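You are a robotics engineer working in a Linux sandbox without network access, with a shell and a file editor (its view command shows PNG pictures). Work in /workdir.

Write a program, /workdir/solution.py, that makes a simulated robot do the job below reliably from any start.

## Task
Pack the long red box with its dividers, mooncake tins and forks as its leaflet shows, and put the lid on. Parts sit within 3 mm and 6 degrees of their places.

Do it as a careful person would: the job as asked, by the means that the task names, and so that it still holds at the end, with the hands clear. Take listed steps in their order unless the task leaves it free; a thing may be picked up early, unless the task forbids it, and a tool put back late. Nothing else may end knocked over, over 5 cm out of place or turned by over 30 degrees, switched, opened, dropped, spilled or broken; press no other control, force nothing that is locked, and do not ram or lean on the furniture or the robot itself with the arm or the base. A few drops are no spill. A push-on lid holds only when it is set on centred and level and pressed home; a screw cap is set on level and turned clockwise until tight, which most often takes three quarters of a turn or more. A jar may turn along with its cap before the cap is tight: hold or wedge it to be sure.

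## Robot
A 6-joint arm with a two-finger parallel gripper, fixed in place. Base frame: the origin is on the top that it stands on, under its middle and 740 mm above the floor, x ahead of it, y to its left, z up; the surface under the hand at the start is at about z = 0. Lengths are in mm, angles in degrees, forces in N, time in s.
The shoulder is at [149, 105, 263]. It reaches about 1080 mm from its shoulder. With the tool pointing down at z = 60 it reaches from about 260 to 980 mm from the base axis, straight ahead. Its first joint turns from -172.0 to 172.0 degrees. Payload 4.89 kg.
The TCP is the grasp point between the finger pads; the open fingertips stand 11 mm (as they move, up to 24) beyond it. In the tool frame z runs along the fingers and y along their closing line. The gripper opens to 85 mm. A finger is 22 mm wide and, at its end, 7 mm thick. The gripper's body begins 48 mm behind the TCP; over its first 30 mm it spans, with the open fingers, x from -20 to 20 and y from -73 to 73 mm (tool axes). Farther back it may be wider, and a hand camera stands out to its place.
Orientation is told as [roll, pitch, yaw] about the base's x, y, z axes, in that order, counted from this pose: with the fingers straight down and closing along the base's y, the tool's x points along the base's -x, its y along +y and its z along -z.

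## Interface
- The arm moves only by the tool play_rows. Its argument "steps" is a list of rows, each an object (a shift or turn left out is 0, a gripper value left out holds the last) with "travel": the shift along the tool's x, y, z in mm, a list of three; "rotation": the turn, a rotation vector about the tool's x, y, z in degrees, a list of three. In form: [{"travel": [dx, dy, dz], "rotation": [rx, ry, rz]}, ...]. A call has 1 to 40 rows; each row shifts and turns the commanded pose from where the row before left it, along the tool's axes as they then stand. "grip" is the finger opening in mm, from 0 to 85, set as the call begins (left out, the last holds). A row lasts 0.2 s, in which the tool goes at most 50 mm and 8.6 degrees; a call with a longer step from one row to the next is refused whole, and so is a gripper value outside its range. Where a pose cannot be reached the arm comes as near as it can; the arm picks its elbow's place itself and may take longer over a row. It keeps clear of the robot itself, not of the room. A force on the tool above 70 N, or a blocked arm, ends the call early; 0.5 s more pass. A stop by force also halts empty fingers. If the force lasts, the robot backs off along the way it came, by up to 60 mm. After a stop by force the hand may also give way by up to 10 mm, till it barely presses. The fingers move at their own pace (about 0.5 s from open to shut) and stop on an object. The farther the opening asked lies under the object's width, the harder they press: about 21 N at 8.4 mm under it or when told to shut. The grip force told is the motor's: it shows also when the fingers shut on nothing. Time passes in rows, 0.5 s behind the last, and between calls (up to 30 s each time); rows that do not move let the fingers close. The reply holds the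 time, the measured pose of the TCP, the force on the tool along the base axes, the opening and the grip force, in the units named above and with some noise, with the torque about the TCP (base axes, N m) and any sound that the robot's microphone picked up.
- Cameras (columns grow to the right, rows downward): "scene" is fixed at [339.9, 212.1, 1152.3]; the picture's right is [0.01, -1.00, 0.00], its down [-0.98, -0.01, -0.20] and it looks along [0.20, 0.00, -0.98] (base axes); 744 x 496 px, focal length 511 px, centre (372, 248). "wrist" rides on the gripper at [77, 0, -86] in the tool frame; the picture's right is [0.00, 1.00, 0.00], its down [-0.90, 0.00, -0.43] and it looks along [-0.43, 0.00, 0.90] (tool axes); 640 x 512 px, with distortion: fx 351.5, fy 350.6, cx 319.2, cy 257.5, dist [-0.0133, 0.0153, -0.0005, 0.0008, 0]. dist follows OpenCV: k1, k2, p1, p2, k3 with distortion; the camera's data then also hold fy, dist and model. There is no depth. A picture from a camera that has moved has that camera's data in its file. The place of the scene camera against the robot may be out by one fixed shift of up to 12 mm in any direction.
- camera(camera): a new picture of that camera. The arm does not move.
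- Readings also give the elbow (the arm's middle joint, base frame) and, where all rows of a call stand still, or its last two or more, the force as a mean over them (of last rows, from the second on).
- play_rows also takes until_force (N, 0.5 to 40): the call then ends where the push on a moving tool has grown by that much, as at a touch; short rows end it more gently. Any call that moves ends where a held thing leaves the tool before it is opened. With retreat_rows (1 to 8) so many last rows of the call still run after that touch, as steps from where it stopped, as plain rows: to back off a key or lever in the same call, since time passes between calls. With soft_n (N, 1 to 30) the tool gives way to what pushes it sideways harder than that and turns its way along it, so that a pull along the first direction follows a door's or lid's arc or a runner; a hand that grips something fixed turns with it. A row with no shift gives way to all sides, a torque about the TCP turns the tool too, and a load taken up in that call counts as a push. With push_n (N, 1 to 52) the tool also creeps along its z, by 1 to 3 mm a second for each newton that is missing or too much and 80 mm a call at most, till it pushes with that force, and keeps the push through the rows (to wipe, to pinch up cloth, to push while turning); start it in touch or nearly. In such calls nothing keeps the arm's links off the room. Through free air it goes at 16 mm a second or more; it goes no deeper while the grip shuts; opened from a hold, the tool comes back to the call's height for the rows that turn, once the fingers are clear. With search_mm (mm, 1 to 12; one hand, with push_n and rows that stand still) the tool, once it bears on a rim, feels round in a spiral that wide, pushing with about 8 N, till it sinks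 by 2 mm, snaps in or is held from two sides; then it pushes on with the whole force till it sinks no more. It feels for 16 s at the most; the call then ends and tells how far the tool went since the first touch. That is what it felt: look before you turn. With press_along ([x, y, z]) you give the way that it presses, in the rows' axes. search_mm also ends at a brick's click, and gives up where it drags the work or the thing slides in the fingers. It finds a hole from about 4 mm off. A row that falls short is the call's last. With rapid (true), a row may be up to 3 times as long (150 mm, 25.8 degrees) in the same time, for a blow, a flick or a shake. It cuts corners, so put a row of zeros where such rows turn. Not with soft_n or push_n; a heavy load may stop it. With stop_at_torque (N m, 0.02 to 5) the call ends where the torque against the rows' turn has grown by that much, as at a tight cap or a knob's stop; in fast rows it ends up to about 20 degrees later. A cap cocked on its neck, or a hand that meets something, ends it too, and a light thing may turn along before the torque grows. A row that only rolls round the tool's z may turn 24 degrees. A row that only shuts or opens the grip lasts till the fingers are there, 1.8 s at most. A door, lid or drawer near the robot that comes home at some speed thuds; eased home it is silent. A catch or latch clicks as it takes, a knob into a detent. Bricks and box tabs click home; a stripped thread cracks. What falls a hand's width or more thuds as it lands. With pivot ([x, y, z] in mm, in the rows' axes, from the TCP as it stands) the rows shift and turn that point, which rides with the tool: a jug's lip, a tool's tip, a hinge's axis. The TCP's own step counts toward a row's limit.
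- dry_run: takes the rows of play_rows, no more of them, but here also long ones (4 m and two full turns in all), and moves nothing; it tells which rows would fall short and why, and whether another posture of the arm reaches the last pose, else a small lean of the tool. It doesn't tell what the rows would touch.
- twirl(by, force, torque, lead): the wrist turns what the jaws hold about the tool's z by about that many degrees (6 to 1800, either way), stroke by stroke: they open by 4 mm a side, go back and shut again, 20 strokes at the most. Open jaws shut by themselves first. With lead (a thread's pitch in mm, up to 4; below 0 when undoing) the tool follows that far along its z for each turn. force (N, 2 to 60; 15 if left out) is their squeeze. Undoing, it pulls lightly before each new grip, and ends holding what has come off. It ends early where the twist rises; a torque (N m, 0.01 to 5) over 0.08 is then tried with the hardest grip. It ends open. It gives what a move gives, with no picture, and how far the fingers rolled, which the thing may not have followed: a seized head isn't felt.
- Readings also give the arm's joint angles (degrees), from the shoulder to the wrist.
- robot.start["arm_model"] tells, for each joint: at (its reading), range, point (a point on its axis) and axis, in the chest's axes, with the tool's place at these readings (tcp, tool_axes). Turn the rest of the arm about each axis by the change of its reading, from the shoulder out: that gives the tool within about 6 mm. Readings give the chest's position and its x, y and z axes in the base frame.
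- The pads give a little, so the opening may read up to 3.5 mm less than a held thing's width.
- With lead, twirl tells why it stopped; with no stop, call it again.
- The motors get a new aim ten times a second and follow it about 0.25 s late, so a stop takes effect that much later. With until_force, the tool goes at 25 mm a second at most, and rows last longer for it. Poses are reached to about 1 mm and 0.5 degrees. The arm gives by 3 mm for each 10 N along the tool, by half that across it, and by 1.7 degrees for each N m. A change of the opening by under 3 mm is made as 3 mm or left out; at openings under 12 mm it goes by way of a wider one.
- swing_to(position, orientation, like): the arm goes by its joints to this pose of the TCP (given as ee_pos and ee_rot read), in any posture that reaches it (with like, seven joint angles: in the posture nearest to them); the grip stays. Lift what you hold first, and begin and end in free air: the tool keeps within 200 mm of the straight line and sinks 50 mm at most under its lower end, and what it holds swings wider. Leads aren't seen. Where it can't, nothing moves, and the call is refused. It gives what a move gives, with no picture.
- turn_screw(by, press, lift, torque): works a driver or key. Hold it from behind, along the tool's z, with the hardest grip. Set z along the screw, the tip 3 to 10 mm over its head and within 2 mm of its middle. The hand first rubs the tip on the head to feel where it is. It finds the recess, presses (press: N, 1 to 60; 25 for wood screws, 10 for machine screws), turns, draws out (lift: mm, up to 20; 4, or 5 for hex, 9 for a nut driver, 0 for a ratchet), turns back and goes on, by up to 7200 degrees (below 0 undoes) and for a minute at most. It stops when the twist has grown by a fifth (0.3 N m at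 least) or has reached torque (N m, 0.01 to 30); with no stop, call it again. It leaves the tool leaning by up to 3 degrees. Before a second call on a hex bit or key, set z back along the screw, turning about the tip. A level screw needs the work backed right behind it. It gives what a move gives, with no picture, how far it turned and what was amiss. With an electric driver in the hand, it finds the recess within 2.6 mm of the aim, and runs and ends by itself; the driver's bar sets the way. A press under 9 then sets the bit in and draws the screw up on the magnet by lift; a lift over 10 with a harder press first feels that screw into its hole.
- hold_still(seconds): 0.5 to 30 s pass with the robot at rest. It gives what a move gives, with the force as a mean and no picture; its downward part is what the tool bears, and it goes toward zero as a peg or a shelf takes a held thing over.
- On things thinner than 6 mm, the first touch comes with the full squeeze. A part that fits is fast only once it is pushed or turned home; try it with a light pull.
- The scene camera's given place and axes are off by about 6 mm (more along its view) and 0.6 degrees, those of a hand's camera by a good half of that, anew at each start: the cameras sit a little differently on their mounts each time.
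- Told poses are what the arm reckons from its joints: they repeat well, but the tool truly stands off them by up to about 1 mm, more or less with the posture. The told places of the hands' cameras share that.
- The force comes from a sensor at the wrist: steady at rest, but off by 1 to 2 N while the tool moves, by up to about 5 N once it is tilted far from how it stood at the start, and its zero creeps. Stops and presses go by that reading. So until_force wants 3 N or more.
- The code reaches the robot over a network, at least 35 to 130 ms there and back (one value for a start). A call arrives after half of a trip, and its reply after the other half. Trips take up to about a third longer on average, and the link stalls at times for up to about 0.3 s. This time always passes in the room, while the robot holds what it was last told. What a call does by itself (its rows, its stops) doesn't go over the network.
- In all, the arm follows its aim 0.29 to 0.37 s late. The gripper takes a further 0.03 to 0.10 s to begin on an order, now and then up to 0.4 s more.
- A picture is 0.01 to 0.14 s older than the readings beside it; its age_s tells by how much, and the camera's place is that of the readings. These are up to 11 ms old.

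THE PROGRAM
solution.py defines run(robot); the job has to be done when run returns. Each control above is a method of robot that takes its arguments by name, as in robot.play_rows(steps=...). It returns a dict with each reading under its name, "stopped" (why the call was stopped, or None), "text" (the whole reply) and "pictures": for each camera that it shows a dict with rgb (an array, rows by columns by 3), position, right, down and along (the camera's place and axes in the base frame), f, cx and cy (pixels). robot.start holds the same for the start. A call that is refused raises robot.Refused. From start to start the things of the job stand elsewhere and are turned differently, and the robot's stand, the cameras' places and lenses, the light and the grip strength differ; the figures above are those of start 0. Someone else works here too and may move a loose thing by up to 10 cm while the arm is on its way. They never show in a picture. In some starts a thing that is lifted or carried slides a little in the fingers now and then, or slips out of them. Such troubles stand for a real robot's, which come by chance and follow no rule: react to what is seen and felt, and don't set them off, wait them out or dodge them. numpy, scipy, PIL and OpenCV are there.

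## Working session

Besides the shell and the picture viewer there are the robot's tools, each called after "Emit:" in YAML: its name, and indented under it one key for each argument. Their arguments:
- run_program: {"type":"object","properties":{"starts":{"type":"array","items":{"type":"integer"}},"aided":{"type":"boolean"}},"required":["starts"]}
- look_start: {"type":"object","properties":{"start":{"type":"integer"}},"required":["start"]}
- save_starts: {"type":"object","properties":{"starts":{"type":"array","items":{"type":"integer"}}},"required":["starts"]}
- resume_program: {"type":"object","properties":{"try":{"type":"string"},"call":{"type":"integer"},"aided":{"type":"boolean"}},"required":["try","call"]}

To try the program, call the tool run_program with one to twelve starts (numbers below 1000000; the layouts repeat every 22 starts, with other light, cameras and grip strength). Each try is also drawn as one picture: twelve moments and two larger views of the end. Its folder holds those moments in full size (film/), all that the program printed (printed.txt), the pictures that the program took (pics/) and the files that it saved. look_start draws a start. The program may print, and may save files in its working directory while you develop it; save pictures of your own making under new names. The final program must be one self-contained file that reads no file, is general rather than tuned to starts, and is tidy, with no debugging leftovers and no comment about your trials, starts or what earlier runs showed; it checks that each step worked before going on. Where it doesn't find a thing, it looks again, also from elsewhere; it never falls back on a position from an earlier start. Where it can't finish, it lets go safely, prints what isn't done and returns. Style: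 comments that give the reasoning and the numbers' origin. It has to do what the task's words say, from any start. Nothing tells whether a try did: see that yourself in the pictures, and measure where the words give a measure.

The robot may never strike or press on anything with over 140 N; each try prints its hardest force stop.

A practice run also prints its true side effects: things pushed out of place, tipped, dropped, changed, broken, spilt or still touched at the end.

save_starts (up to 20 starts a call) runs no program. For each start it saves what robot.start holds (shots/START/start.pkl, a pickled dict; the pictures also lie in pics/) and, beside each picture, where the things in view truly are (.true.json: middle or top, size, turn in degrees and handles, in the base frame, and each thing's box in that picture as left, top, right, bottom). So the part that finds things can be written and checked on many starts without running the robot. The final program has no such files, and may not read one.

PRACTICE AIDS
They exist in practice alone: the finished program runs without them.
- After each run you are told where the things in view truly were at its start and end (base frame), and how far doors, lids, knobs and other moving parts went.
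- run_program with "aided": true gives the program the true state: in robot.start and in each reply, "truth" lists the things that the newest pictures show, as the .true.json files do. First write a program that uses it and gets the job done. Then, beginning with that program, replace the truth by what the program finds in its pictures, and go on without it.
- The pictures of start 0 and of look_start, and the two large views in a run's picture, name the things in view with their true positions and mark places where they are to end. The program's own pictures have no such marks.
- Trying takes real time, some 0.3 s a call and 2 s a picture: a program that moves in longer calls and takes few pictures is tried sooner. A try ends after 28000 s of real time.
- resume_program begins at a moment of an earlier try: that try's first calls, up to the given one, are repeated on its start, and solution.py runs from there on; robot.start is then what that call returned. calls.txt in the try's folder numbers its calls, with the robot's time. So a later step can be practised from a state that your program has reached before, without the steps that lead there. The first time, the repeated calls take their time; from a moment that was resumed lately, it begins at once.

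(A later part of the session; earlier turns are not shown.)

Emit:
run_program:
  starts: [98,99,100,101,102,103,105,106,107,108,114]

```text
start 98: the program ran to its end; ended at 1066 s after 450 calls; force stops 0; side effects: none; picture: runs/052_start98/film.png
truly, at the start (base frame, mm): long red box middle [513.0, -159.0, 17.0], turned 107.0 degrees; long gold divider middle [295.0, -382.0, 18.0], turned -91.0 degrees; short gold divider middle [262.0, -306.0, 18.0], turned -91.0 degrees; short gold divider middle [259.0, -456.0, 18.0], turned -91.0 degrees; short gold divider middle [224.0, -456.0, 18.0], turned -91.0 degrees; fork carton middle [210.0, -143.0, 19.0], turned -150.0 degrees; red mooncake tin middle [835.0, -474.0, 21.0], turned -121.0 degrees; red mooncake tin middle [709.0, -416.0, 21.0], turned 39.0 degrees; gold mooncake tin middle [783.0, -231.0, 21.0], turned -95.0 degrees; gold mooncake tin middle [961.0, -548.0, 21.0], turned 131.0 degrees; green mooncake tin middle [709.0, -329.0, 21.0], turned -16.0 degrees; green mooncake tin middle [896.0, -248.0, 21.0], turned 165.0 degrees; blue mooncake tin middle [703.0, -126.0, 21.0], turned 136.0 degrees; blue mooncake tin middle [773.0, -609.0, 21.0], turned -70.0 degrees; long red lid middle [482.0, -421.0, 32.0], turned -178.0 degrees; divider holder middle [253.0, -381.0, 7.0], turned 179.0 degrees
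truly, at the end (base frame, mm): long red lid middle [511.0, -159.0, 44.0], turned 106.0 degrees; divider holder middle [251.0, -381.0, 7.0], turned 179.0 degrees
Dividers: in place to 0.4 mm and 0.5 degrees.
Tins and carton: in place to 1.3 mm and 1.8 degrees.
Lid: in place to 0.8 mm and 0.8 degrees.
The box is packed and its lid is on.

start 99: the program ran to its end; ended at 955 s after 432 calls; force stops 0; side effects: none; picture: runs/052_start99/film.png
truly, at the start (base frame, mm): long red box middle [409.0, -143.0, 17.0], turned 90.0 degrees; long gold divider middle [229.0, -357.0, 18.0], turned -94.0 degrees; short gold divider middle [200.0, -279.0, 18.0], turned -94.0 degrees; short gold divider middle [189.0, -429.0, 18.0], turned -94.0 degrees; short gold divider middle [154.0, -426.0, 18.0], turned -94.0 degrees; fork carton middle [160.0, -276.0, 28.0], turned 176.0 degrees; red mooncake tin middle [849.0, -534.0, 21.0], turned 81.0 degrees; red mooncake tin middle [694.0, -164.0, 21.0], turned 13.0 degrees; gold mooncake tin middle [768.0, -407.0, 21.0], turned 52.0 degrees; gold mooncake tin middle [994.0, -445.0, 21.0], turned -125.0 degrees; green mooncake tin middle [591.0, -177.0, 21.0], turned 83.0 degrees; green mooncake tin middle [734.0, -278.0, 21.0], turned 83.0 degrees; blue mooncake tin middle [809.0, -110.0, 21.0], turned -13.0 degrees; blue mooncake tin middle [815.0, -282.0, 21.0], turned -129.0 degrees; long red lid middle [446.0, -426.0, 32.0], turned -179.0 degrees
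truly, at the end (base frame, mm): long red box middle [406.0, -142.0, 17.0], turned 90.0 degrees; long red lid middle [407.0, -141.0, 44.0], turned 90.0 degrees; divider holder middle [188.0, -354.0, 7.0], turned 176.0 degrees; lantern post middle [80.0, -270.0, 53.0], turned 180.0 degrees; lantern post middle [80.0, -340.0, 53.0], turned 180.0 degrees; lantern post middle [10.0, -270.0, 53.0], turned 180.0 degrees; lantern post middle [80.0, -410.0, 53.0], turned 180.0 degrees
Dividers: in place to 0.6 mm and 1.3 degrees.
Tins and carton: in place to 2.0 mm and 0.7 degrees.
Lid: in place to 0.8 mm and 0.8 degrees.
The box is packed and its lid is on.

start 100: the program ran to its end; ended at 993 s after 506 calls; force stops 0; side effects: none; picture: runs/052_start100/film.png
truly, at the start (base frame, mm): long red box middle [413.0, 120.0, 17.0], turned -125.0 degrees; long gold divider middle [319.0, -102.0, 18.0], turned -56.0 degrees; short gold divider middle [248.0, -60.0, 18.0], turned -56.0 degrees; short gold divider middle [332.0, -184.0, 18.0], turned -56.0 degrees; short gold divider middle [304.0, -203.0, 18.0], turned -56.0 degrees; fork carton middle [215.0, -82.0, 28.0], turned -146.0 degrees; red mooncake tin middle [914.0, 217.0, 21.0], turned 103.0 degrees; red mooncake tin middle [744.0, 390.0, 21.0], turned 5.0 degrees; gold mooncake tin middle [661.0, 229.0, 21.0], turned 99.0 degrees; gold mooncake tin middle [1010.0, 100.0, 21.0], turned 36.0 degrees; green mooncake tin middle [603.0, 318.0, 21.0], turned -9.0 degrees; green mooncake tin middle [919.0, 40.0, 21.0], turned 16.0 degrees; blue mooncake tin middle [843.0, 144.0, 21.0], turned 104.0 degrees; blue mooncake tin middle [727.0, 150.0, 21.0], turned 153.0 degrees; long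 red lid middle [578.0, -41.0, 32.0], turned -132.0 degrees; lantern post middle [276.0, -304.0, 53.0], turned -135.0 degrees
truly, at the end (base frame, mm): long red box middle [411.0, 122.0, 17.0], turned -124.0 degrees; long red lid middle [410.0, 122.0, 44.0], turned -124.0 degrees; divider holder middle [284.0, -126.0, 7.0], turned -146.0 degrees
Trying again: a move ended early: stopped in row 5: the held thing left the tool; the commanded pose is now the measured one
Dividers: in place to 0.5 mm and 0.8 degrees.
Trying again: a move ended early: stopped in row 8: the held thing left the tool; the commanded pose is now the measured one
Tins and carton: in place to 2.0 mm and 0.8 degrees.
Lid: in place to 1.2 mm and 0.9 degrees.
The box is packed and its lid is on.

start 101: the program ran to its end; ended at 1026 s after 454 calls; force stops 0; side effects: none; picture: runs/052_start101/film.png
truly, at the start (base frame, mm): long red box middle [476.0, -220.0, 17.0], turned -175.0 degrees; long gold divider middle [250.0, -327.0, 18.0], turned -84.0 degrees; short gold divider middle [207.0, -257.0, 18.0], turned -84.0 degrees; short gold divider middle [223.0, -406.0, 18.0], turned -84.0 degrees; short gold divider middle [188.0, -409.0, 18.0], turned -84.0 degrees; fork carton middle [167.0, -261.0, 28.0], turned -174.0 degrees; red mooncake tin middle [596.0, -79.0, 21.0], turned 71.0 degrees; red mooncake tin middle [680.0, -227.0, 21.0], turned -12.0 degrees; gold mooncake tin middle [826.0, -341.0, 21.0], turned 64.0 degrees; gold mooncake tin middle [1014.0, -374.0, 21.0], turned -55.0 degrees; green mooncake tin middle [679.0, -495.0, 21.0], turned -16.0 degrees; green mooncake tin middle [838.0, -244.0, 21.0], turned -82.0 degrees; blue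 mooncake tin middle [713.0, -396.0, 21.0], turned -76.0 degrees; blue mooncake tin middle [966.0, -477.0, 21.0], turned 116.0 degrees; long red lid middle [478.0, -451.0, 32.0], turned 179.0 degrees
truly, at the end (base frame, mm): long red box middle [477.0, -220.0, 17.0], turned -175.0 degrees; long red lid middle [477.0, -219.0, 44.0], turned -175.0 degrees; divider holder middle [208.0, -332.0, 7.0], turned -174.0 degrees; lantern post middle [80.0, -270.0, 53.0], turned 180.0 degrees; gift set leaflet middle [438.0, -646.0, 133.0], turned 180.0 degrees
Dividers: in place to 1.2 mm and 1.0 degrees.
Tins and carton: in place to 2.0 mm and 0.8 degrees.
Lid: in place to 0.5 mm and 0.9 degrees.
The box is packed and its lid is on.

start 102: the program ran to its end; ended at 877 s after 457 calls; force stops 0; side effects: none; picture: runs/052_start102/film.png
truly, at the start (base frame, mm): long red box middle [450.0, 269.0, 17.0], turned -174.0 degrees; long gold divider middle [373.0, -30.0, 18.0], turned -50.0 degrees; short gold divider middle [298.0, 6.0, 18.0], turned -50.0 degrees; short gold divider middle [394.0, -110.0, 18.0], turned -50.0 degrees; short gold divider middle [367.0, -132.0, 18.0], turned -50.0 degrees; fork carton middle [267.0, -20.0, 28.0], turned -140.0 degrees; red mooncake tin middle [779.0, 242.0, 21.0], turned 105.0 degrees; red mooncake tin middle [992.0, 284.0, 21.0], turned 28.0 degrees; gold mooncake tin middle [567.0, 476.0, 21.0], turned 93.0 degrees; gold mooncake tin middle [873.0, 377.0, 21.0], turned -43.0 degrees; green mooncake tin middle [928.0, 92.0, 21.0], turned 164.0 degrees; green mooncake tin middle [931.0, 223.0, 21.0], turned 72.0 degrees; blue mooncake tin middle [681.0, 412.0, 21.0], turned 78.0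 degrees; blue mooncake tin middle [720.0, 318.0, 21.0], turned 84.0 degrees; long red lid middle [614.0, 49.0, 32.0], turned -142.0 degrees
truly, at the end (base frame, mm): long red lid middle [450.0, 269.0, 44.0], turned -174.0 degrees; divider holder middle [341.0, -56.0, 7.0], turned -140.0 degrees
Dividers: in place to 0.9 mm and 2.1 degrees.
Tins and carton: in place to 1.8 mm and 0.9 degrees.
Lid: in place to 0.3 mm and 0.8 degrees.
The box is packed and its lid is on.

start 103: the program ran to its end; ended at 1097 s after 458 calls; force stops 0; side effects: none; picture: runs/052_start103/film.png
truly, at the start (base frame, mm): long red box middle [478.0, -229.0, 17.0], turned -3.0 degrees; long gold divider middle [240.0, -328.0, 18.0], turned -98.0 degrees; short gold divider middle [216.0, -249.0, 18.0], turned -98.0 degrees; short gold divider middle [194.0, -397.0, 18.0], turned -98.0 degrees; short gold divider middle [160.0, -392.0, 18.0], turned -98.0 degrees; fork carton middle [176.0, -243.0, 28.0], turned 172.0 degrees; red mooncake tin middle [967.0, -408.0, 21.0], turned -56.0 degrees; red mooncake tin middle [632.0, -74.0, 21.0], turned -112.0 degrees; gold mooncake tin middle [725.0, -162.0, 21.0], turned 146.0 degrees; gold mooncake tin middle [1010.0, -311.0, 21.0], turned 145.0 degrees; green mooncake tin middle [679.0, -434.0, 21.0], turned 89.0 degrees; green mooncake tin middle [852.0, -171.0, 21.0], turned 8.0 degrees; blue mooncake tin middle [856.0, -250.0, 21.0], turned -85.0 degrees; blue mooncake tin middle [779.0, -564.0, 21.0], turned 132.0 degrees; long red lid middle [473.0, -411.0, 32.0], turned -177.0 degrees; divider holder middle [198.0, -322.0, 7.0], turned 172.0 degrees
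truly, at the end (base frame, mm): long red box middle [478.0, -233.0, 17.0], turned -3.0 degrees; long red lid middle [478.0, -234.0, 44.0], turned -3.0 degrees; divider holder middle [198.0, -322.0, 7.0], turned 172.0 degrees; lantern post middle [80.0, -270.0, 53.0], turned 180.0 degrees; gift set leaflet middle [487.0, -646.0, 133.0], turned 178.0 degrees; lantern post middle [80.0, -340.0, 53.0], turned -180.0 degrees
Dividers: in place to 1.1 mm and 0.3 degrees.
Tins and carton: in place to 1.7 mm and 0.8 degrees.
Lid: in place to 0.6 mm and 0.8 degrees.
The box is packed and its lid is on.

start 105: the program ran to its end; ended at 912 s after 469 calls; force stops 0; side effects: none; picture: runs/052_start105/film.png
truly, at the start (base frame, mm): long red box middle [475.0, 154.0, 17.0], turned -125.0 degrees; long gold divider middle [377.0, -40.0, 18.0], turned -41.0 degrees; short gold divider middle [298.0, -17.0, 18.0], turned -41.0 degrees; short gold divider middle [411.0, -116.0, 18.0], turned -41.0 degrees; short gold divider middle [388.0, -142.0, 18.0], turned -41.0 degrees; fork carton middle [272.0, -47.0, 28.0], turned -131.0 degrees; red mooncake tin middle [815.0, 526.0, 21.0], turned -155.0 degrees; red mooncake tin middle [759.0, 399.0, 21.0], turned 98.0 degrees; gold mooncake tin middle [705.0, 289.0, 21.0], turned -73.0 degrees; gold mooncake tin middle [864.0, 442.0, 21.0], turned -48.0 degrees; green mooncake tin middle [866.0, 145.0, 21.0], turned -32.0 degrees; green mooncake tin middle [510.0, 399.0, 21.0], turned 74.0 degrees; blue mooncake tin middle [621.0, 535.0, 21.0], turned -12.0 degrees; blue mooncake tin middle [789.0, 198.0, 21.0], turned 119.0 degrees; long red lid middle [625.0, -5.0, 32.0], turned -138.0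 degrees
truly, at the end (base frame, mm): long red box middle [475.0, 160.0, 17.0], turned -124.0 degrees; long red lid middle [474.0, 160.0, 44.0], turned -124.0 degrees; divider holder middle [350.0, -72.0, 7.0], turned -131.0 degrees; gift set leaflet middle [717.0, -208.0, 133.0], turned -135.0 degrees
Trying again: the long divider caught on something
Dividers: in place to 0.6 mm and 1.2 degrees.
Tins and carton: in place to 2.0 mm and 1.0 degrees.
Lid: in place to 0.7 mm and 0.9 degrees.
The box is packed and its lid is on.

start 106: the program ran to its end; ended at 88 s after 31 calls; force stops 0; side effects: none; picture: runs/052_start106/film.png
truly, at the start (base frame, mm): long red box middle [140.0, 404.0, 17.0], turned -14.0 degrees; long gold divider middle [359.0, 145.0, 18.0], turned 10.0 degrees; short gold divider middle [291.0, 98.0, 18.0], turned 10.0 degrees; short gold divider middle [439.0, 124.0, 18.0], turned 10.0 degrees; short gold divider middle [445.0, 90.0, 18.0], turned 10.0 degrees; fork carton middle [189.0, 264.0, 19.0], turned -93.0 degrees; red mooncake tin middle [324.0, 749.0, 21.0], turned 14.0 degrees; red mooncake tin middle [184.0, 622.0, 21.0], turned 27.0 degrees; gold mooncake tin middle [274.0, 840.0, 21.0], turned 144.0 degrees; gold mooncake tin middle [367.0, 598.0, 21.0], turned 159.0 degrees; green mooncake tin middle [493.0, 596.0, 21.0], turned -76.0 degrees; green mooncake tin middle [79.0, 744.0, 21.0], turned 24.0 degrees; blue mooncake tin middle [378.0, 864.0, 21.0], turned 150.0 degrees; blue mooncake tin middle [409.0, 749.0, 21.0], turned 35.0 degrees; long red lid middle [447.0, 375.0, 32.0], turned -90.0 degrees
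truly, at the end (base frame, mm): long red box middle [140.0, 404.0, 17.0], turned -14.0 degrees; long gold divider middle [359.0, 145.0, 18.0], turned 10.0 degrees; short gold divider middle [291.0, 98.0, 18.0], turned 10.0 degrees; short gold divider middle [439.0, 124.0, 18.0], turned 10.0 degrees; short gold divider middle [445.0, 90.0, 18.0], turned 10.0 degrees; fork carton middle [189.0, 264.0, 19.0], turned -93.0 degrees; red mooncake tin middle [324.0, 749.0, 21.0], turned 14.0 degrees; red mooncake tin middle [184.0, 622.0, 21.0], turned 27.0 degrees; gold mooncake tin middle [274.0, 840.0, 21.0], turned 144.0 degrees; gold mooncake tin middle [367.0, 598.0, 21.0], turned 159.0 degrees; green mooncake tin middle [493.0, 596.0, 21.0], turned -76.0 degrees; green mooncake tin middle [79.0, 744.0, 21.0], turned 24.0 degrees; blue mooncake tin middle [378.0, 864.0, 21.0], turned 150.0 degrees; blue mooncake tin middle [409.0, 749.0, 21.0], turned 35.0 degrees; long red lid middle [447.0, 375.0, 32.0], turned -90.0 degrees; lantern post middle [270.0, -20.0, 53.0], turned -90.0 degrees
Trying again: there is no place to look from
Trying again: there is no place to look from
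Trying again: there is no place to look from
Not done: the table could not be surveyed. Still to pack: long divider, short divider, short divider, short divider, gold tin, gold tin, red tin, red tin, blue tin, blue tin, green tin, green tin, fork carton, lid.

start 107: the program ran to its end; ended at 924 s after 476 calls; force stops 0; side effects: none; picture: runs/052_start107/film.png
truly, at the start (base frame, mm): long red box middle [492.0, -103.0, 17.0], turned 106.0 degrees; long gold divider middle [254.0, -249.0, 18.0], turned -104.0 degrees; short gold divider middle [238.0, -168.0, 18.0], turned -104.0 degrees; short gold divider middle [201.0, -313.0, 18.0], turned -104.0 degrees; short gold divider middle [167.0, -304.0, 18.0], turned -104.0 degrees; fork carton middle [200.0, -158.0, 28.0], turned 166.0 degrees; red mooncake tin middle [697.0, -132.0, 21.0], turned 92.0 degrees; red mooncake tin middle [807.0, -363.0, 21.0], turned 114.0 degrees; gold mooncake tin middle [885.0, -90.0, 21.0], turned -177.0 degrees; gold mooncake tin middle [935.0, -437.0, 21.0], turned -121.0 degrees; green mooncake tin middle [837.0, -502.0, 21.0], turned 175.0 degrees; green mooncake tin middle [720.0, -398.0, 21.0], turned 141.0 degrees; blue mooncake tin middle [905.0, -197.0, 21.0], turned -68.0 degrees; blue mooncake tin middle [902.0, -303.0, 21.0], turned 99.0 degrees; long red lid middle [479.0, -415.0, 32.0], turned 179.0 degrees; divider holder middle [213.0, -239.0, 7.0], turned 166.0 degrees
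truly, at the end (base frame, mm): long red lid middle [491.0, -102.0, 44.0], turned 106.0 degrees; divider holder middle [212.0, -238.0, 7.0], turned 166.0 degrees
Dividers: in place to 0.6 mm and 0.7 degrees.
Tins and carton: in place to 1.9 mm and 1.3 degrees.
Lid: in place to 0.3 mm and 0.6 degrees.
The box is packed and its lid is on.

start 108: the program ran to its end; ended at 1009 s after 462 calls; force stops 0; side effects: none; picture: runs/052_start108/film.png
truly, at the start (base frame, mm): long red box middle [333.0, -168.0, 17.0], turned -42.0 degrees; long gold divider middle [132.0, -363.0, 18.0], turned -91.0 degrees; short gold divider middle [99.0, -288.0, 18.0], turned -91.0 degrees; short gold divider middle [96.0, -438.0, 18.0], turned -91.0 degrees; short gold divider middle [61.0, -437.0, 18.0], turned -91.0 degrees; fork carton middle [59.0, -287.0, 28.0], turned 179.0 degrees; red mooncake tin middle [872.0, -598.0, 21.0], turned 66.0 degrees; red mooncake tin middle [616.0, -498.0, 21.0], turned -26.0 degrees; gold mooncake tin middle [754.0, -109.0, 21.0], turned -6.0 degrees; gold mooncake tin middle [770.0, -511.0, 21.0], turned -173.0 degrees; green mooncake tin middle [701.0, -428.0, 21.0], turned 27.0 degrees; green mooncake tin middle [848.0, -390.0, 21.0], turned 55.0 degrees; blue mooncake tin middle [602.0, -202.0, 21.0], turned -80.0 degrees; blue mooncake tin middle [900.0, -174.0, 21.0], turned -60.0 degrees; long red lid middle [332.0, -444.0, 32.0], turned -179.0 degrees; divider holder middle [90.0, -362.0, 7.0], turned 179.0 degrees
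truly, at the end (base frame, mm): long red box middle [331.0, -170.0, 17.0], turned -42.0 degrees; long red lid middle [330.0, -170.0, 44.0], turned -42.0 degrees; divider holder middle [90.0, -362.0, 7.0], turned 179.0 degrees; lantern post middle [-20.0, -340.0, 53.0], turned -180.0 degrees
Dividers: in place to 0.3 mm and 1.5 degrees.
Tins and carton: in place to 1.6 mm and 2.2 degrees.
Lid: in place to 0.8 mm and 0.8 degrees.
The box is packed and its lid is on.

start 114: the program ran to its end; ended at 1260 s after 542 calls; force stops 0; side effects: none; picture: runs/052_start114/film.png
truly, at the start (base frame, mm): long red box middle [396.0, -155.0, 17.0], turned 7.0 degrees; long gold divider middle [190.0, -375.0, 18.0], turned -87.0 degrees; short gold divider middle [152.0, -302.0, 18.0], turned -87.0 degrees; short gold divider middle [158.0, -452.0, 18.0], turned -87.0 degrees; short gold divider middle [123.0, -453.0, 18.0], turned -87.0 degrees; fork carton middle [45.0, -398.0, 19.0], turned -9.0 degrees; red mooncake tin middle [665.0, -465.0, 21.0], turned -116.0 degrees; red mooncake tin middle [648.0, -237.0, 21.0], turned 2.0 degrees; gold mooncake tin middle [743.0, -71.0, 21.0], turned -147.0 degrees; gold mooncake tin middle [789.0, -369.0, 21.0], turned -41.0 degrees; green mooncake tin middle [514.0, -316.0, 21.0], turned -114.0 degrees; green mooncake tin middle [757.0, -459.0, 21.0], turned 61.0 degrees; blue mooncake tin middle [939.0, -368.0, 21.0], turned -101.0 degrees; blue mooncake tin middle [699.0, -580.0, 21.0], turned -2.0 degrees; long red lid middle [398.0, -449.0, 32.0], turned 177.0 degrees
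truly, at the end (base frame, mm): long red lid middle [454.0, -157.0, 44.0], turned 6.0 degrees; divider holder middle [148.0, -377.0, 7.0], turned -177.0 degrees
Trying again: the long divider caught on something
Trying again: the short divider caught on something
Dividers: in place to 0.6 mm and 1.5 degrees.
Trying again: a move ended early: stopped in row 8: the held thing left the tool; the commanded pose is now the measured one
Tins and carton: in place to 1.4 mm and 2.9 degrees.
Lid: in place to 0.4 mm and 0.9 degrees.
The box is packed and its lid is on.
```

```bash
cd /workdir; ls runs/052_start106 runs/052_start106/pics | head -60; cat runs/052_start106/printed.txt; cat runs/052_start106/calls.txt | cut -c1-160 | head -40
```

```text
runs/052_start106:
calls.txt
film
film.png
pics
printed.txt
solution.py

runs/052_start106/pics:
000_scene.json
000_scene.png
000_wrist.json
000_wrist.png
002_wrist.json
002_wrist.png
004_wrist.json
004_wrist.png
007_wrist.json
007_wrist.png
008_scene.json
008_scene.png
010_wrist.json
010_wrist.png
013_wrist.json
013_wrist.png
015_wrist.json
015_wrist.png
018_wrist.json
018_wrist.png
020_wrist.json
020_wrist.png
022_wrist.json
022_wrist.png
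025_wrist.json
025_wrist.png
027_wrist.json
027_wrist.png
Trying again: there is no place to look from
Trying again: there is no place to look from
Trying again: there is no place to look from
Not done: the table could not be surveyed. Still to pack: long divider, short divider, short divider, short divider, gold tin, gold tin, red tin, red tin, blue tin, blue tin, green tin, green tin, fork carton, lid.
1 2.6 s play_rows
2 2.7 s camera
3 4.2 s play_rows
4 4.3 s camera
5 5.8 s play_rows
6 5.8 s camera
7 15.5 s camera
8 20.3 s play_rows
9 20.4 s camera
10 21.8 s play_rows
11 21.8 s camera
12 23.4 s play_rows
13 23.4 s camera
14 28.3 s play_rows
15 28.4 s camera
16 29.7 s play_rows
17 29.8 s camera
18 31.3 s play_rows
19 31.4 s camera
20 45.0 s play_rows
21 45.0 s camera
22 46.4 s play_rows
23 46.4 s camera
24 59.4 s play_rows
25 60.7 s play_rows
26 71.3 s play_rows
27 72.6 s play_rows
28 83.9 s play_rows
29 85.2 s play_rows
30 86.4 s play_rows
31 87.7 s play_rows
```

```bash
cd /workdir/dev; wc -l p*.py; grep -n "def \|^class " p3_bench.py
```

```text
   475 p1_core.py
   775 p2_vision.py
   517 p3_bench.py
   668 p4_job.py
    47 p8_drop.py
    12 p8_off.py
    55 p8_old.py
    94 p9_debug.py
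  2643 total
7:class Thing:
8:    def __init__(self, kind, frame):
20:    def position(self):
24:    def middle(self):
27:    def corners(self):
30:    def edges(self):
35:    def solids(self):
46:class Cloud:
49:    def __init__(self, points):
52:    def distance(self, points):
57:class Bench:
63:    def __init__(self, robot):
76:    def guess_middle(self, scene):
87:    def all(self, kind):
91:    def box(self):
94:    def solids(self, without=()):
98:    def screens(self, subject):
104:    def load(self):
108:    def travel(self, goal):
111:    def beyond(self, points):
118:    def overhang(self, tools):
124:    def strain(self, tools):
135:    def look(self, past_load=True):
145:    def look_at(self, points, distance, avoid=(), yaw=None, sides=()):
180:    def seated(self, kind, frame):
186:    def is_taken(self, kind, frame, thing=None):
191:    def detect(self, view, centre):
204:    def enter(self, kind, frame, view):
215:    def missing(self):
218:    def triple(self, target, distance, avoid):
232:    def overview(self, target, distance=520, avoid=()):
241:    def add_points(self, points):
250:    def drop_points(self):
260:    def verify_points(self, avoid):
277:    def hints(self):
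288:    def search(self, visited):
307:    def survey(self):
329:    def calibrate(self):
347:    def moved(self, thing, frame):
363:    def confirm(self, thing, view, spread=(4, 4, FIXED, FIXED, FIXED, 2)):
374:    def recognise(self, thing, view):
380:        def guesses():
391:    def close_look(self, thing):
404:    def look_round(self, thing, place, last):
445:    def find_fallen(self, thing, places):
466:    def all_over(self, place):
475:    def is_back(self, thing):
483:    def locate(self, thing):
```

```bash
cd /workdir/dev; sed -n 1,345p p3_bench.py
```

```text
# --------------------------------------------------------------------------
# What is where
# --------------------------------------------------------------------------

class Thing:
    def __init__(self, kind, frame):
        self.kind, self.frame = kind, frame
        self.in_hand = None         # its frame in the tool's, while it is held
        self.grip = None            # how it is held
        self.origin = frame         # where it last stood
        self.has_fallen = False     # it may lie any way up, and on anything
        self.attempts = 0           # how often its cycle has been begun
        self.miss = None            # how far from its place it was last measured, in mm and degrees
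        self.tried = []             # the holds that have been used on it
        self.dragged = []           # and the shifts

    @property
    def position(self):
        return self.frame[:3, 3]

    @property
    def middle(self):
        return apply(self.frame, self.kind.size * (0, 0, 0.5))

    def corners(self):
        return apply(self.frame, self.kind.corners())

    def edges(self):
        """Points along its upper and lower outline."""
        corners = self.corners()
        return corners if self.kind.is_round else np.vstack(np.linspace(corners, np.roll(corners, 2, 0), 9))

    def solids(self):
        if self.kind is BOX:
            walls = ([(x, 0, 3, 134) for x in (-144.7, PARTITION, 144.7)]
                     + [(0, y, 292, 3) for y in (-65.7, 65.7)])
            # The floor is taken a little low, so that it doesn't hide the foot of what stands on it.
            return ([Solid(self.frame @ pose(x, y), (*size, 34)) for x, y, *size in walls]
                    + [Solid(self.frame, (302, 145, FLOOR - 2))])
        knob = [Solid(self.frame, (28, 28, 64), True)] if self.kind is LID else []
        return [self.kind.solid(self.frame)] + knob


class Cloud:
    """Whatever else stands on the table (leaflets, posts, its raised edge), as points."""

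    def __init__(self, points):
        self.tree = cKDTree(points)

    def distance(self, points):
        # The points are good to about 3 mm; far ones don't matter.
        return np.minimum(self.tree.query(points, distance_upper_bound=120)[0], 120) - 3


class Bench:
    """Keeps track of the things, and looks for them."""

    # How many there are of each kind that is searched for; the dividers come with their holder.
    WANTED = {LID: 1, BOX: 1, HOLDER: 1, CARTON: 1, RED: 2, GOLD: 2, GREEN: 2, BLUE: 2}

    def __init__(self, robot):
        self.robot, self.arm = robot, Arm(robot)
        self.things, self.sightings, self.held = [], [], None
        # Things whose place is no longer known, and places where a thing turned out not to be.
        self.lost, self.mirages = [], []
        self.points = np.zeros((0, 3))
        self.mount = np.eye(4)
        self.camera = inv(self.arm.tool) @ View(robot.start['pictures']['wrist']).told
        self.start = self.arm.tool
        self.middle = self.guess_middle(View(robot.start['pictures']['scene']))
        # Until the table has been surveyed, only the air from the starting height up counts as free.
        self.unknown = [Solid(pose(), (4000, 4000, self.start[2, 3] - 30))]

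    def guess_middle(self, scene):
        """Where the work lies, roughly.

        The scene camera aims to within some 80 mm of a point 60 mm above it.  That says little of
        its distance if the camera looks in flat, so the hand, which starts some 300 mm off, counts too.
        """
        across = scene.camera[:3, :2].T / 80
        return np.append(np.linalg.lstsq(np.vstack([across[:, :2], np.eye(2) / 300]),
                                         np.append(across @ (scene.eye - (0, 0, 60)), self.start[:2, 3] / 300),
                                         rcond=None)[0], 0)

    def all(self, kind):
        return [thing for thing in self.things if thing.kind is kind and thing not in self.lost]

    @property
    def box(self):
        return next(thing for thing in self.things if thing.kind is BOX)

    def solids(self, without=()):
        return ([solid for thing in self.things if thing is not self.held and thing not in without
                 for solid in thing.solids()] + self.unknown + [Cloud(self.points)])

    def screens(self, subject):
        """What may hide part of a thing's outline."""
        return [solid for thing in self.things
                if thing is not subject and norm(thing.position - subject.position) < 300
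                for solid in thing.solids()]

    def load(self):
        """Points of the thing in the hand, in the tool frame."""
        return self.held and Thing(self.held.kind, self.held.in_hand).edges()

    def travel(self, goal):
        self.arm.travel(goal, self.solids(), self.load())

    def beyond(self, points):
        """How far points lie outside the ground that the robot and the things found enclose."""
        ground = np.vstack([self.middle, self.start[:3, 3], self.arm.kin.origin, (0, 100, 0)]
                           + [np.vstack([thing.corners(), thing.origin[:3, 3]]) for thing in self.things])
        sides = ConvexHull(ground[:, :2]).equations
        return (points[..., :2] @ sides[:, :2].T + sides[:, 2]).max(-1)

    def overhang(self, tools):
        """How far the hand's body stands out past that ground, where there may be a wall."""
        bulk = hand_spheres(85)[-8:]
        centres = bulk[:, :3] @ tools[:, :2, :3].transpose(0, 2, 1) + tools[:, None, :2, 3]
        return (self.beyond(centres) + bulk[:, 3]).max(1)

    def strain(self, tools):
        """How awkward each tool pose is, on a scale where a degree of lean counts 1."""
        q = np.nan_to_num(self.arm.kin.joints(tools))
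        now = np.nan_to_num(self.arm.kin.joints(self.arm.tool[None]))[0]
        return (np.degrees(np.arccos(np.clip(-tools[:, 2, 2], -1, 1)))
                + 0.02 * np.abs(q[:, 5] - now[5]) + 0.5 * np.maximum(np.abs(q[:, 2] - 86) - 64, 0)
                + 0.5 * np.maximum(self.overhang(tools) - 50, 0) + 0.5 * np.maximum(15 - self.arm.kin.mast_room(q), 0)
                + sum(50 * are_alike(tools, bump, 100) for bump in self.arm.bumps))

    # ----- looking

    def look(self, past_load=True):
        """A wrist picture with the hand masked, and the thing in it too unless that is the subject."""
        view = View(self.robot.camera(camera='wrist')['pictures']['wrist'], self.mount)
        view.hide_hand(self.arm.tool, self.arm.opening)
        if self.held is not None:
            self.held.frame = self.arm.tool @ self.held.in_hand
            if past_load:
                view.hide(self.held.corners())
        return view

    def look_at(self, points, distance, avoid=(), yaw=None, sides=()):
        """Takes the wrist camera to where it sees the points, and not from the places to avoid.

        yaw is a turn of the hand to keep near, and sides are directions to look from.
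        """
        target = points.mean(0)
        # The fingers hide the picture's lower corners, so the aim lies 11 degrees above its middle.
        aim = apply(self.camera, distance * np.array([0, -0.19, 0.98]))
        turns = np.array(list(itertools.product(np.arange(0, 360, 15.0), range(-45, 46, 15))))
        tools = np.array([pose(*target, *turn) @ DOWN @ pose(*-aim) for turn in turns])
        cameras = tools @ self.camera
        seen = (points - cameras[:, None, :3, 3]) @ cameras[:, :3, :3]
        across, down = np.abs(seen[..., 0]) / seen[..., 2], seen[..., 1] / seen[..., 2]
        hidden = (across > 0.85) | (np.abs(down) > 0.68) | ((down > 0.12) & (across > 0.33))
        sight = (cameras[:, :3, 3] - target) / distance
        room = clearance(self.arm.kin, tools, 85, self.solids(), self.load())
        cost = (0.6 * self.strain(tools) + 0.4 * np.degrees(np.arccos(sight[:, 2].clip(-1, 1)))
                + 60 * hidden.mean(1) + np.maximum(40 - room, 0))
        if yaw is not None:
            cost += 0.3 * np.abs(wrap(turns[:, 0] - yaw))
        if sides:
            # No side is worth taking the hand far off the work for.
            cost += (2 * np.degrees(np.arccos(np.inner(sight, sides).max(1).clip(-1, 1)))
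                     + 2 * np.maximum(self.overhang(tools) - 100, 0))
        for eye in avoid:
            # Glare is gone some 25 degrees away.
            cost += 120 * np.maximum(0.45 - norm(sight - (eye - target) / norm(eye - target), axis=1), 0)
        for best in np.argsort(cost)[:6]:
            if room[best] > 15 and self.arm.route(tools[best], self.solids(), self.load()) is not None:
                self.travel(tools[best])
                if self.held is None and self.arm.opening < 80:
                    self.arm.grip(85)
                return self.look()
        raise Trouble('there is no place to look from')

    def seated(self, kind, frame):
        """The frame on the level at which such a thing stands there."""
        levels = [SEATS[other.kind].get(kind, 0) for other in self.things
                  if other.kind in SEATS and other.kind.covers(apply(inv(other.frame), frame[:3, 3]))]
        return pose(*frame[:2, 3], max(levels, default=0), yaw_of(frame))

    def is_taken(self, kind, frame, thing=None):
        """Whether another thing of that kind is known there; the lid can pass for the box."""
        return any(other is not thing and other.kind.covers(apply(inv(other.frame), frame[:3, 3]), 5)
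                   for other in self.all(kind) + self.all(LID) * (kind is BOX) if other is not self.held)

    def detect(self, view, centre):
        """Enters the things that a view shows and that are still missing."""
        for kind in self.missing():
            for likeness, frame in kind.spot(view, (*centre[:2], 0), 420, 3):
                frame, quality = kind.measure(view, self.seated(kind, frame))
                if (quality < kind.GOOD or kind not in self.missing() or self.is_taken(kind, frame)
                        or any(false is kind and norm(place - frame[:3, 3]) < 30 for false, place in self.mirages)
                        or kind is HOLDER and likeness < 0.42
                        or kind is BOX and max(partition_shown(view, frame @ pose(yaw=turn))
                                               for turn in (0, 180)) < 12):
                    continue
                self.enter(kind, self.seated(kind, frame), view)

    def enter(self, kind, frame, view):
        for thing in self.lost:
            if thing.kind is kind:
                self.lost.remove(thing)
                self.moved(thing, frame)
                return
        self.things.append(Thing(kind, frame))
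        self.sightings.append((self.things[-1], view))
        if kind is HOLDER:
            self.things += [Thing(divider, frame @ slot) for divider, slot in HOLDER.slots]

    def missing(self):
        return [kind for kind, count in self.WANTED.items() if len(self.all(kind)) < count]

    def triple(self, target, distance, avoid):
        """Three views round a corner, as stereo needs them; fewer where there is no room."""
        views = [self.look_at(target + np.pad(rectangle(130, 130)[:4], ((0, 0), (0, 1))), distance, avoid)]
        here = self.arm.tool
        # Steps of 45 mm across the line of sight; of each two, the one with more room is taken.
        for axis in self.camera[:3, :2].T:
            steps = np.array([here @ pose(*axis * side) for side in (-45, 45)])
            room = np.minimum(clearance(self.arm.kin, steps, 85, self.solids()), 40)
            step = steps[(room - self.strain(steps)).argmax()]
            if self.arm.route(step, self.solids(), self.load()) is not None:
                self.travel(step)
                views.append(self.look())
        return views

    def overview(self, target, distance=520, avoid=()):
        """Looks for the missing things and for all that stands tall; returns where it looked from."""
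        views = self.triple(target, distance, avoid)
        for view in views[::2]:
            self.detect(view, target)
        if len(views) == 3:
            self.add_points(stereo(views))
        return views[0].eye

    def add_points(self, points):
        """Keeps the points above the table that have company and aren't the robot's own."""
        points = points[(points[:, 2] > 30) & (points[:, 2] < self.start[2, 3])]
        points = points[np.min([solid.distance(points) for solid in FIXED_SOLIDS[1:]], 0) > 25]
        company = cKDTree(points).query_ball_point(points, 7, return_length=True)
        cells = np.round(points[company >= 10] / 4)
        self.points = np.unique(np.vstack([self.points, 4 * cells]), axis=0)
        self.drop_points()

    def drop_points(self):
        """Drops specks, and the job's own things, which are kept track of one by one.

        Stereo puts points on an outline up to 30 mm too high.
        """
        for thing in self.things:
            ghost = Solid(thing.frame, thing.kind.size + (0, 0, 30), thing.kind.is_round)
            self.points = self.points[ghost.distance(self.points) > 14]
        self.points = np.vstack([self.points[:0]] + [group for group in clumps(self.points, 9) if len(group) >= 15])

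    def verify_points(self, avoid):
        """Stereo now and then mismatches a pattern, so a lone speck over the work has to show twice."""
        kept, again = [self.points[:0]], []
        for group in clumps(self.points, 9):
            middle = group.mean(0)
            # Beside the work, only what is high can be in the hand's way.
            if len(group) < 60 and self.beyond(middle) < (150 if middle[2] > 120 else 0):
                if not any(norm(place - middle) < 150 for place, _ in again):
                    with contextlib.suppress(Trouble):
                        views = self.triple(middle, 400, avoid)
                        again += [(middle, cKDTree(stereo(views)))] if len(views) == 3 else []
                shown = [np.mean(tree.query(group)[0] < 12) for place, tree in again if norm(place - middle) < 150]
                if shown and max(shown) < 0.3:
                    continue
            kept.append(group)
        self.points = np.vstack(kept)

    def hints(self):
        """Where the scene camera suggests that the missing things are, then places all round."""
        scene = View(self.robot.camera(camera='scene')['pictures']['scene'])
        hits = [(likeness, frame[:3, 3]) for kind in self.missing()
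                for likeness, frame in kind.spot(scene, self.middle, 700, self.WANTED[kind])
                if likeness > 0.45 and not any(norm(thing.position - frame[:3, 3]) < 50
                                               for thing in self.all(kind))]
        return ([place for _, place in sorted(hits, key=lambda hit: -hit[0])]
                + [thing.position for thing in self.all(HOLDER)]
                + [apply(pose(*self.middle, turn), (330, 0, 0)) for turn in (0, 180, 60, 240, 120, 300)])

    def search(self, visited):
        """Takes overviews until nothing is missing; a place is looked at from two sides at most."""
        for most in (1, 2):
            while self.missing():
                for place in self.hints():
                    earlier = [eye for there, eye in visited if norm(there - place) < 120]
                    if len(earlier) < most:
                        break
                else:
                    break
                try:
                    visited.append((place, self.overview(place, avoid=earlier)))
                except Trouble:
                    visited.append((place, place + (0, 0, 1)))
            if self.missing():
                self.mirages = []
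        if self.missing():
            raise NotFound('not found: ' + ', '.join(map(str, self.missing())))

    def survey(self):
        """Finds all things and obstacles, and calibrates the wrist camera on the box."""
        visited = [(self.middle, self.overview(self.middle))]
        self.search(visited)
        # Obstacles matter wherever the hand will work.
        for thing in self.things:
            if min(norm(place - thing.position) for place, _ in visited) > 230:
                visited.append((thing.position, self.overview(thing.position)))
        # The leaflet's top is out of such views, so the nearest tall thing gets one of its own.
        tall = self.points[self.points[:, 2] > 120]
        if len(tall):
            near = norm(tall - self.middle, axis=1)
            self.overview(np.append(tall[near < near.min() + 200, :2].mean(0), 150), 480)
        self.unknown = []
        self.drop_points()
        self.verify_points([eye for _, eye in visited])
        self.calibrate()
        for thing, view in self.sightings:
            view.camera = view.told @ self.mount
            if thing is not self.box:
                self.recognise(thing, view)

    def calibrate(self):
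        box = self.box
        for _ in range(3):
            self.locate(box)
            yaw = yaw_of(box.frame)
            views = [self.look_at(apply(box.frame, BOX.corners() * 0.5 + (x, 0, 10)), distance, yaw=yaw + turn)
                     for x, distance, turn in ((-50, 220, 90), (50, 220, 90), (0, 300, 180),
                                               (50, 200, 270), (-50, 280, 270), (0, 190, 0))]
            self.mount, frame, quality = calibrate(views, box.frame)
            if quality > Plain.GOOD:
                box.frame = max((frame, frame @ pose(yaw=180)),
                                key=lambda turned: sum(partition_shown(view, turned) for view in views))
                return
            self.mount = np.eye(4)
        raise Trouble('the views of the box do not agree')

    # ----- following the things
```

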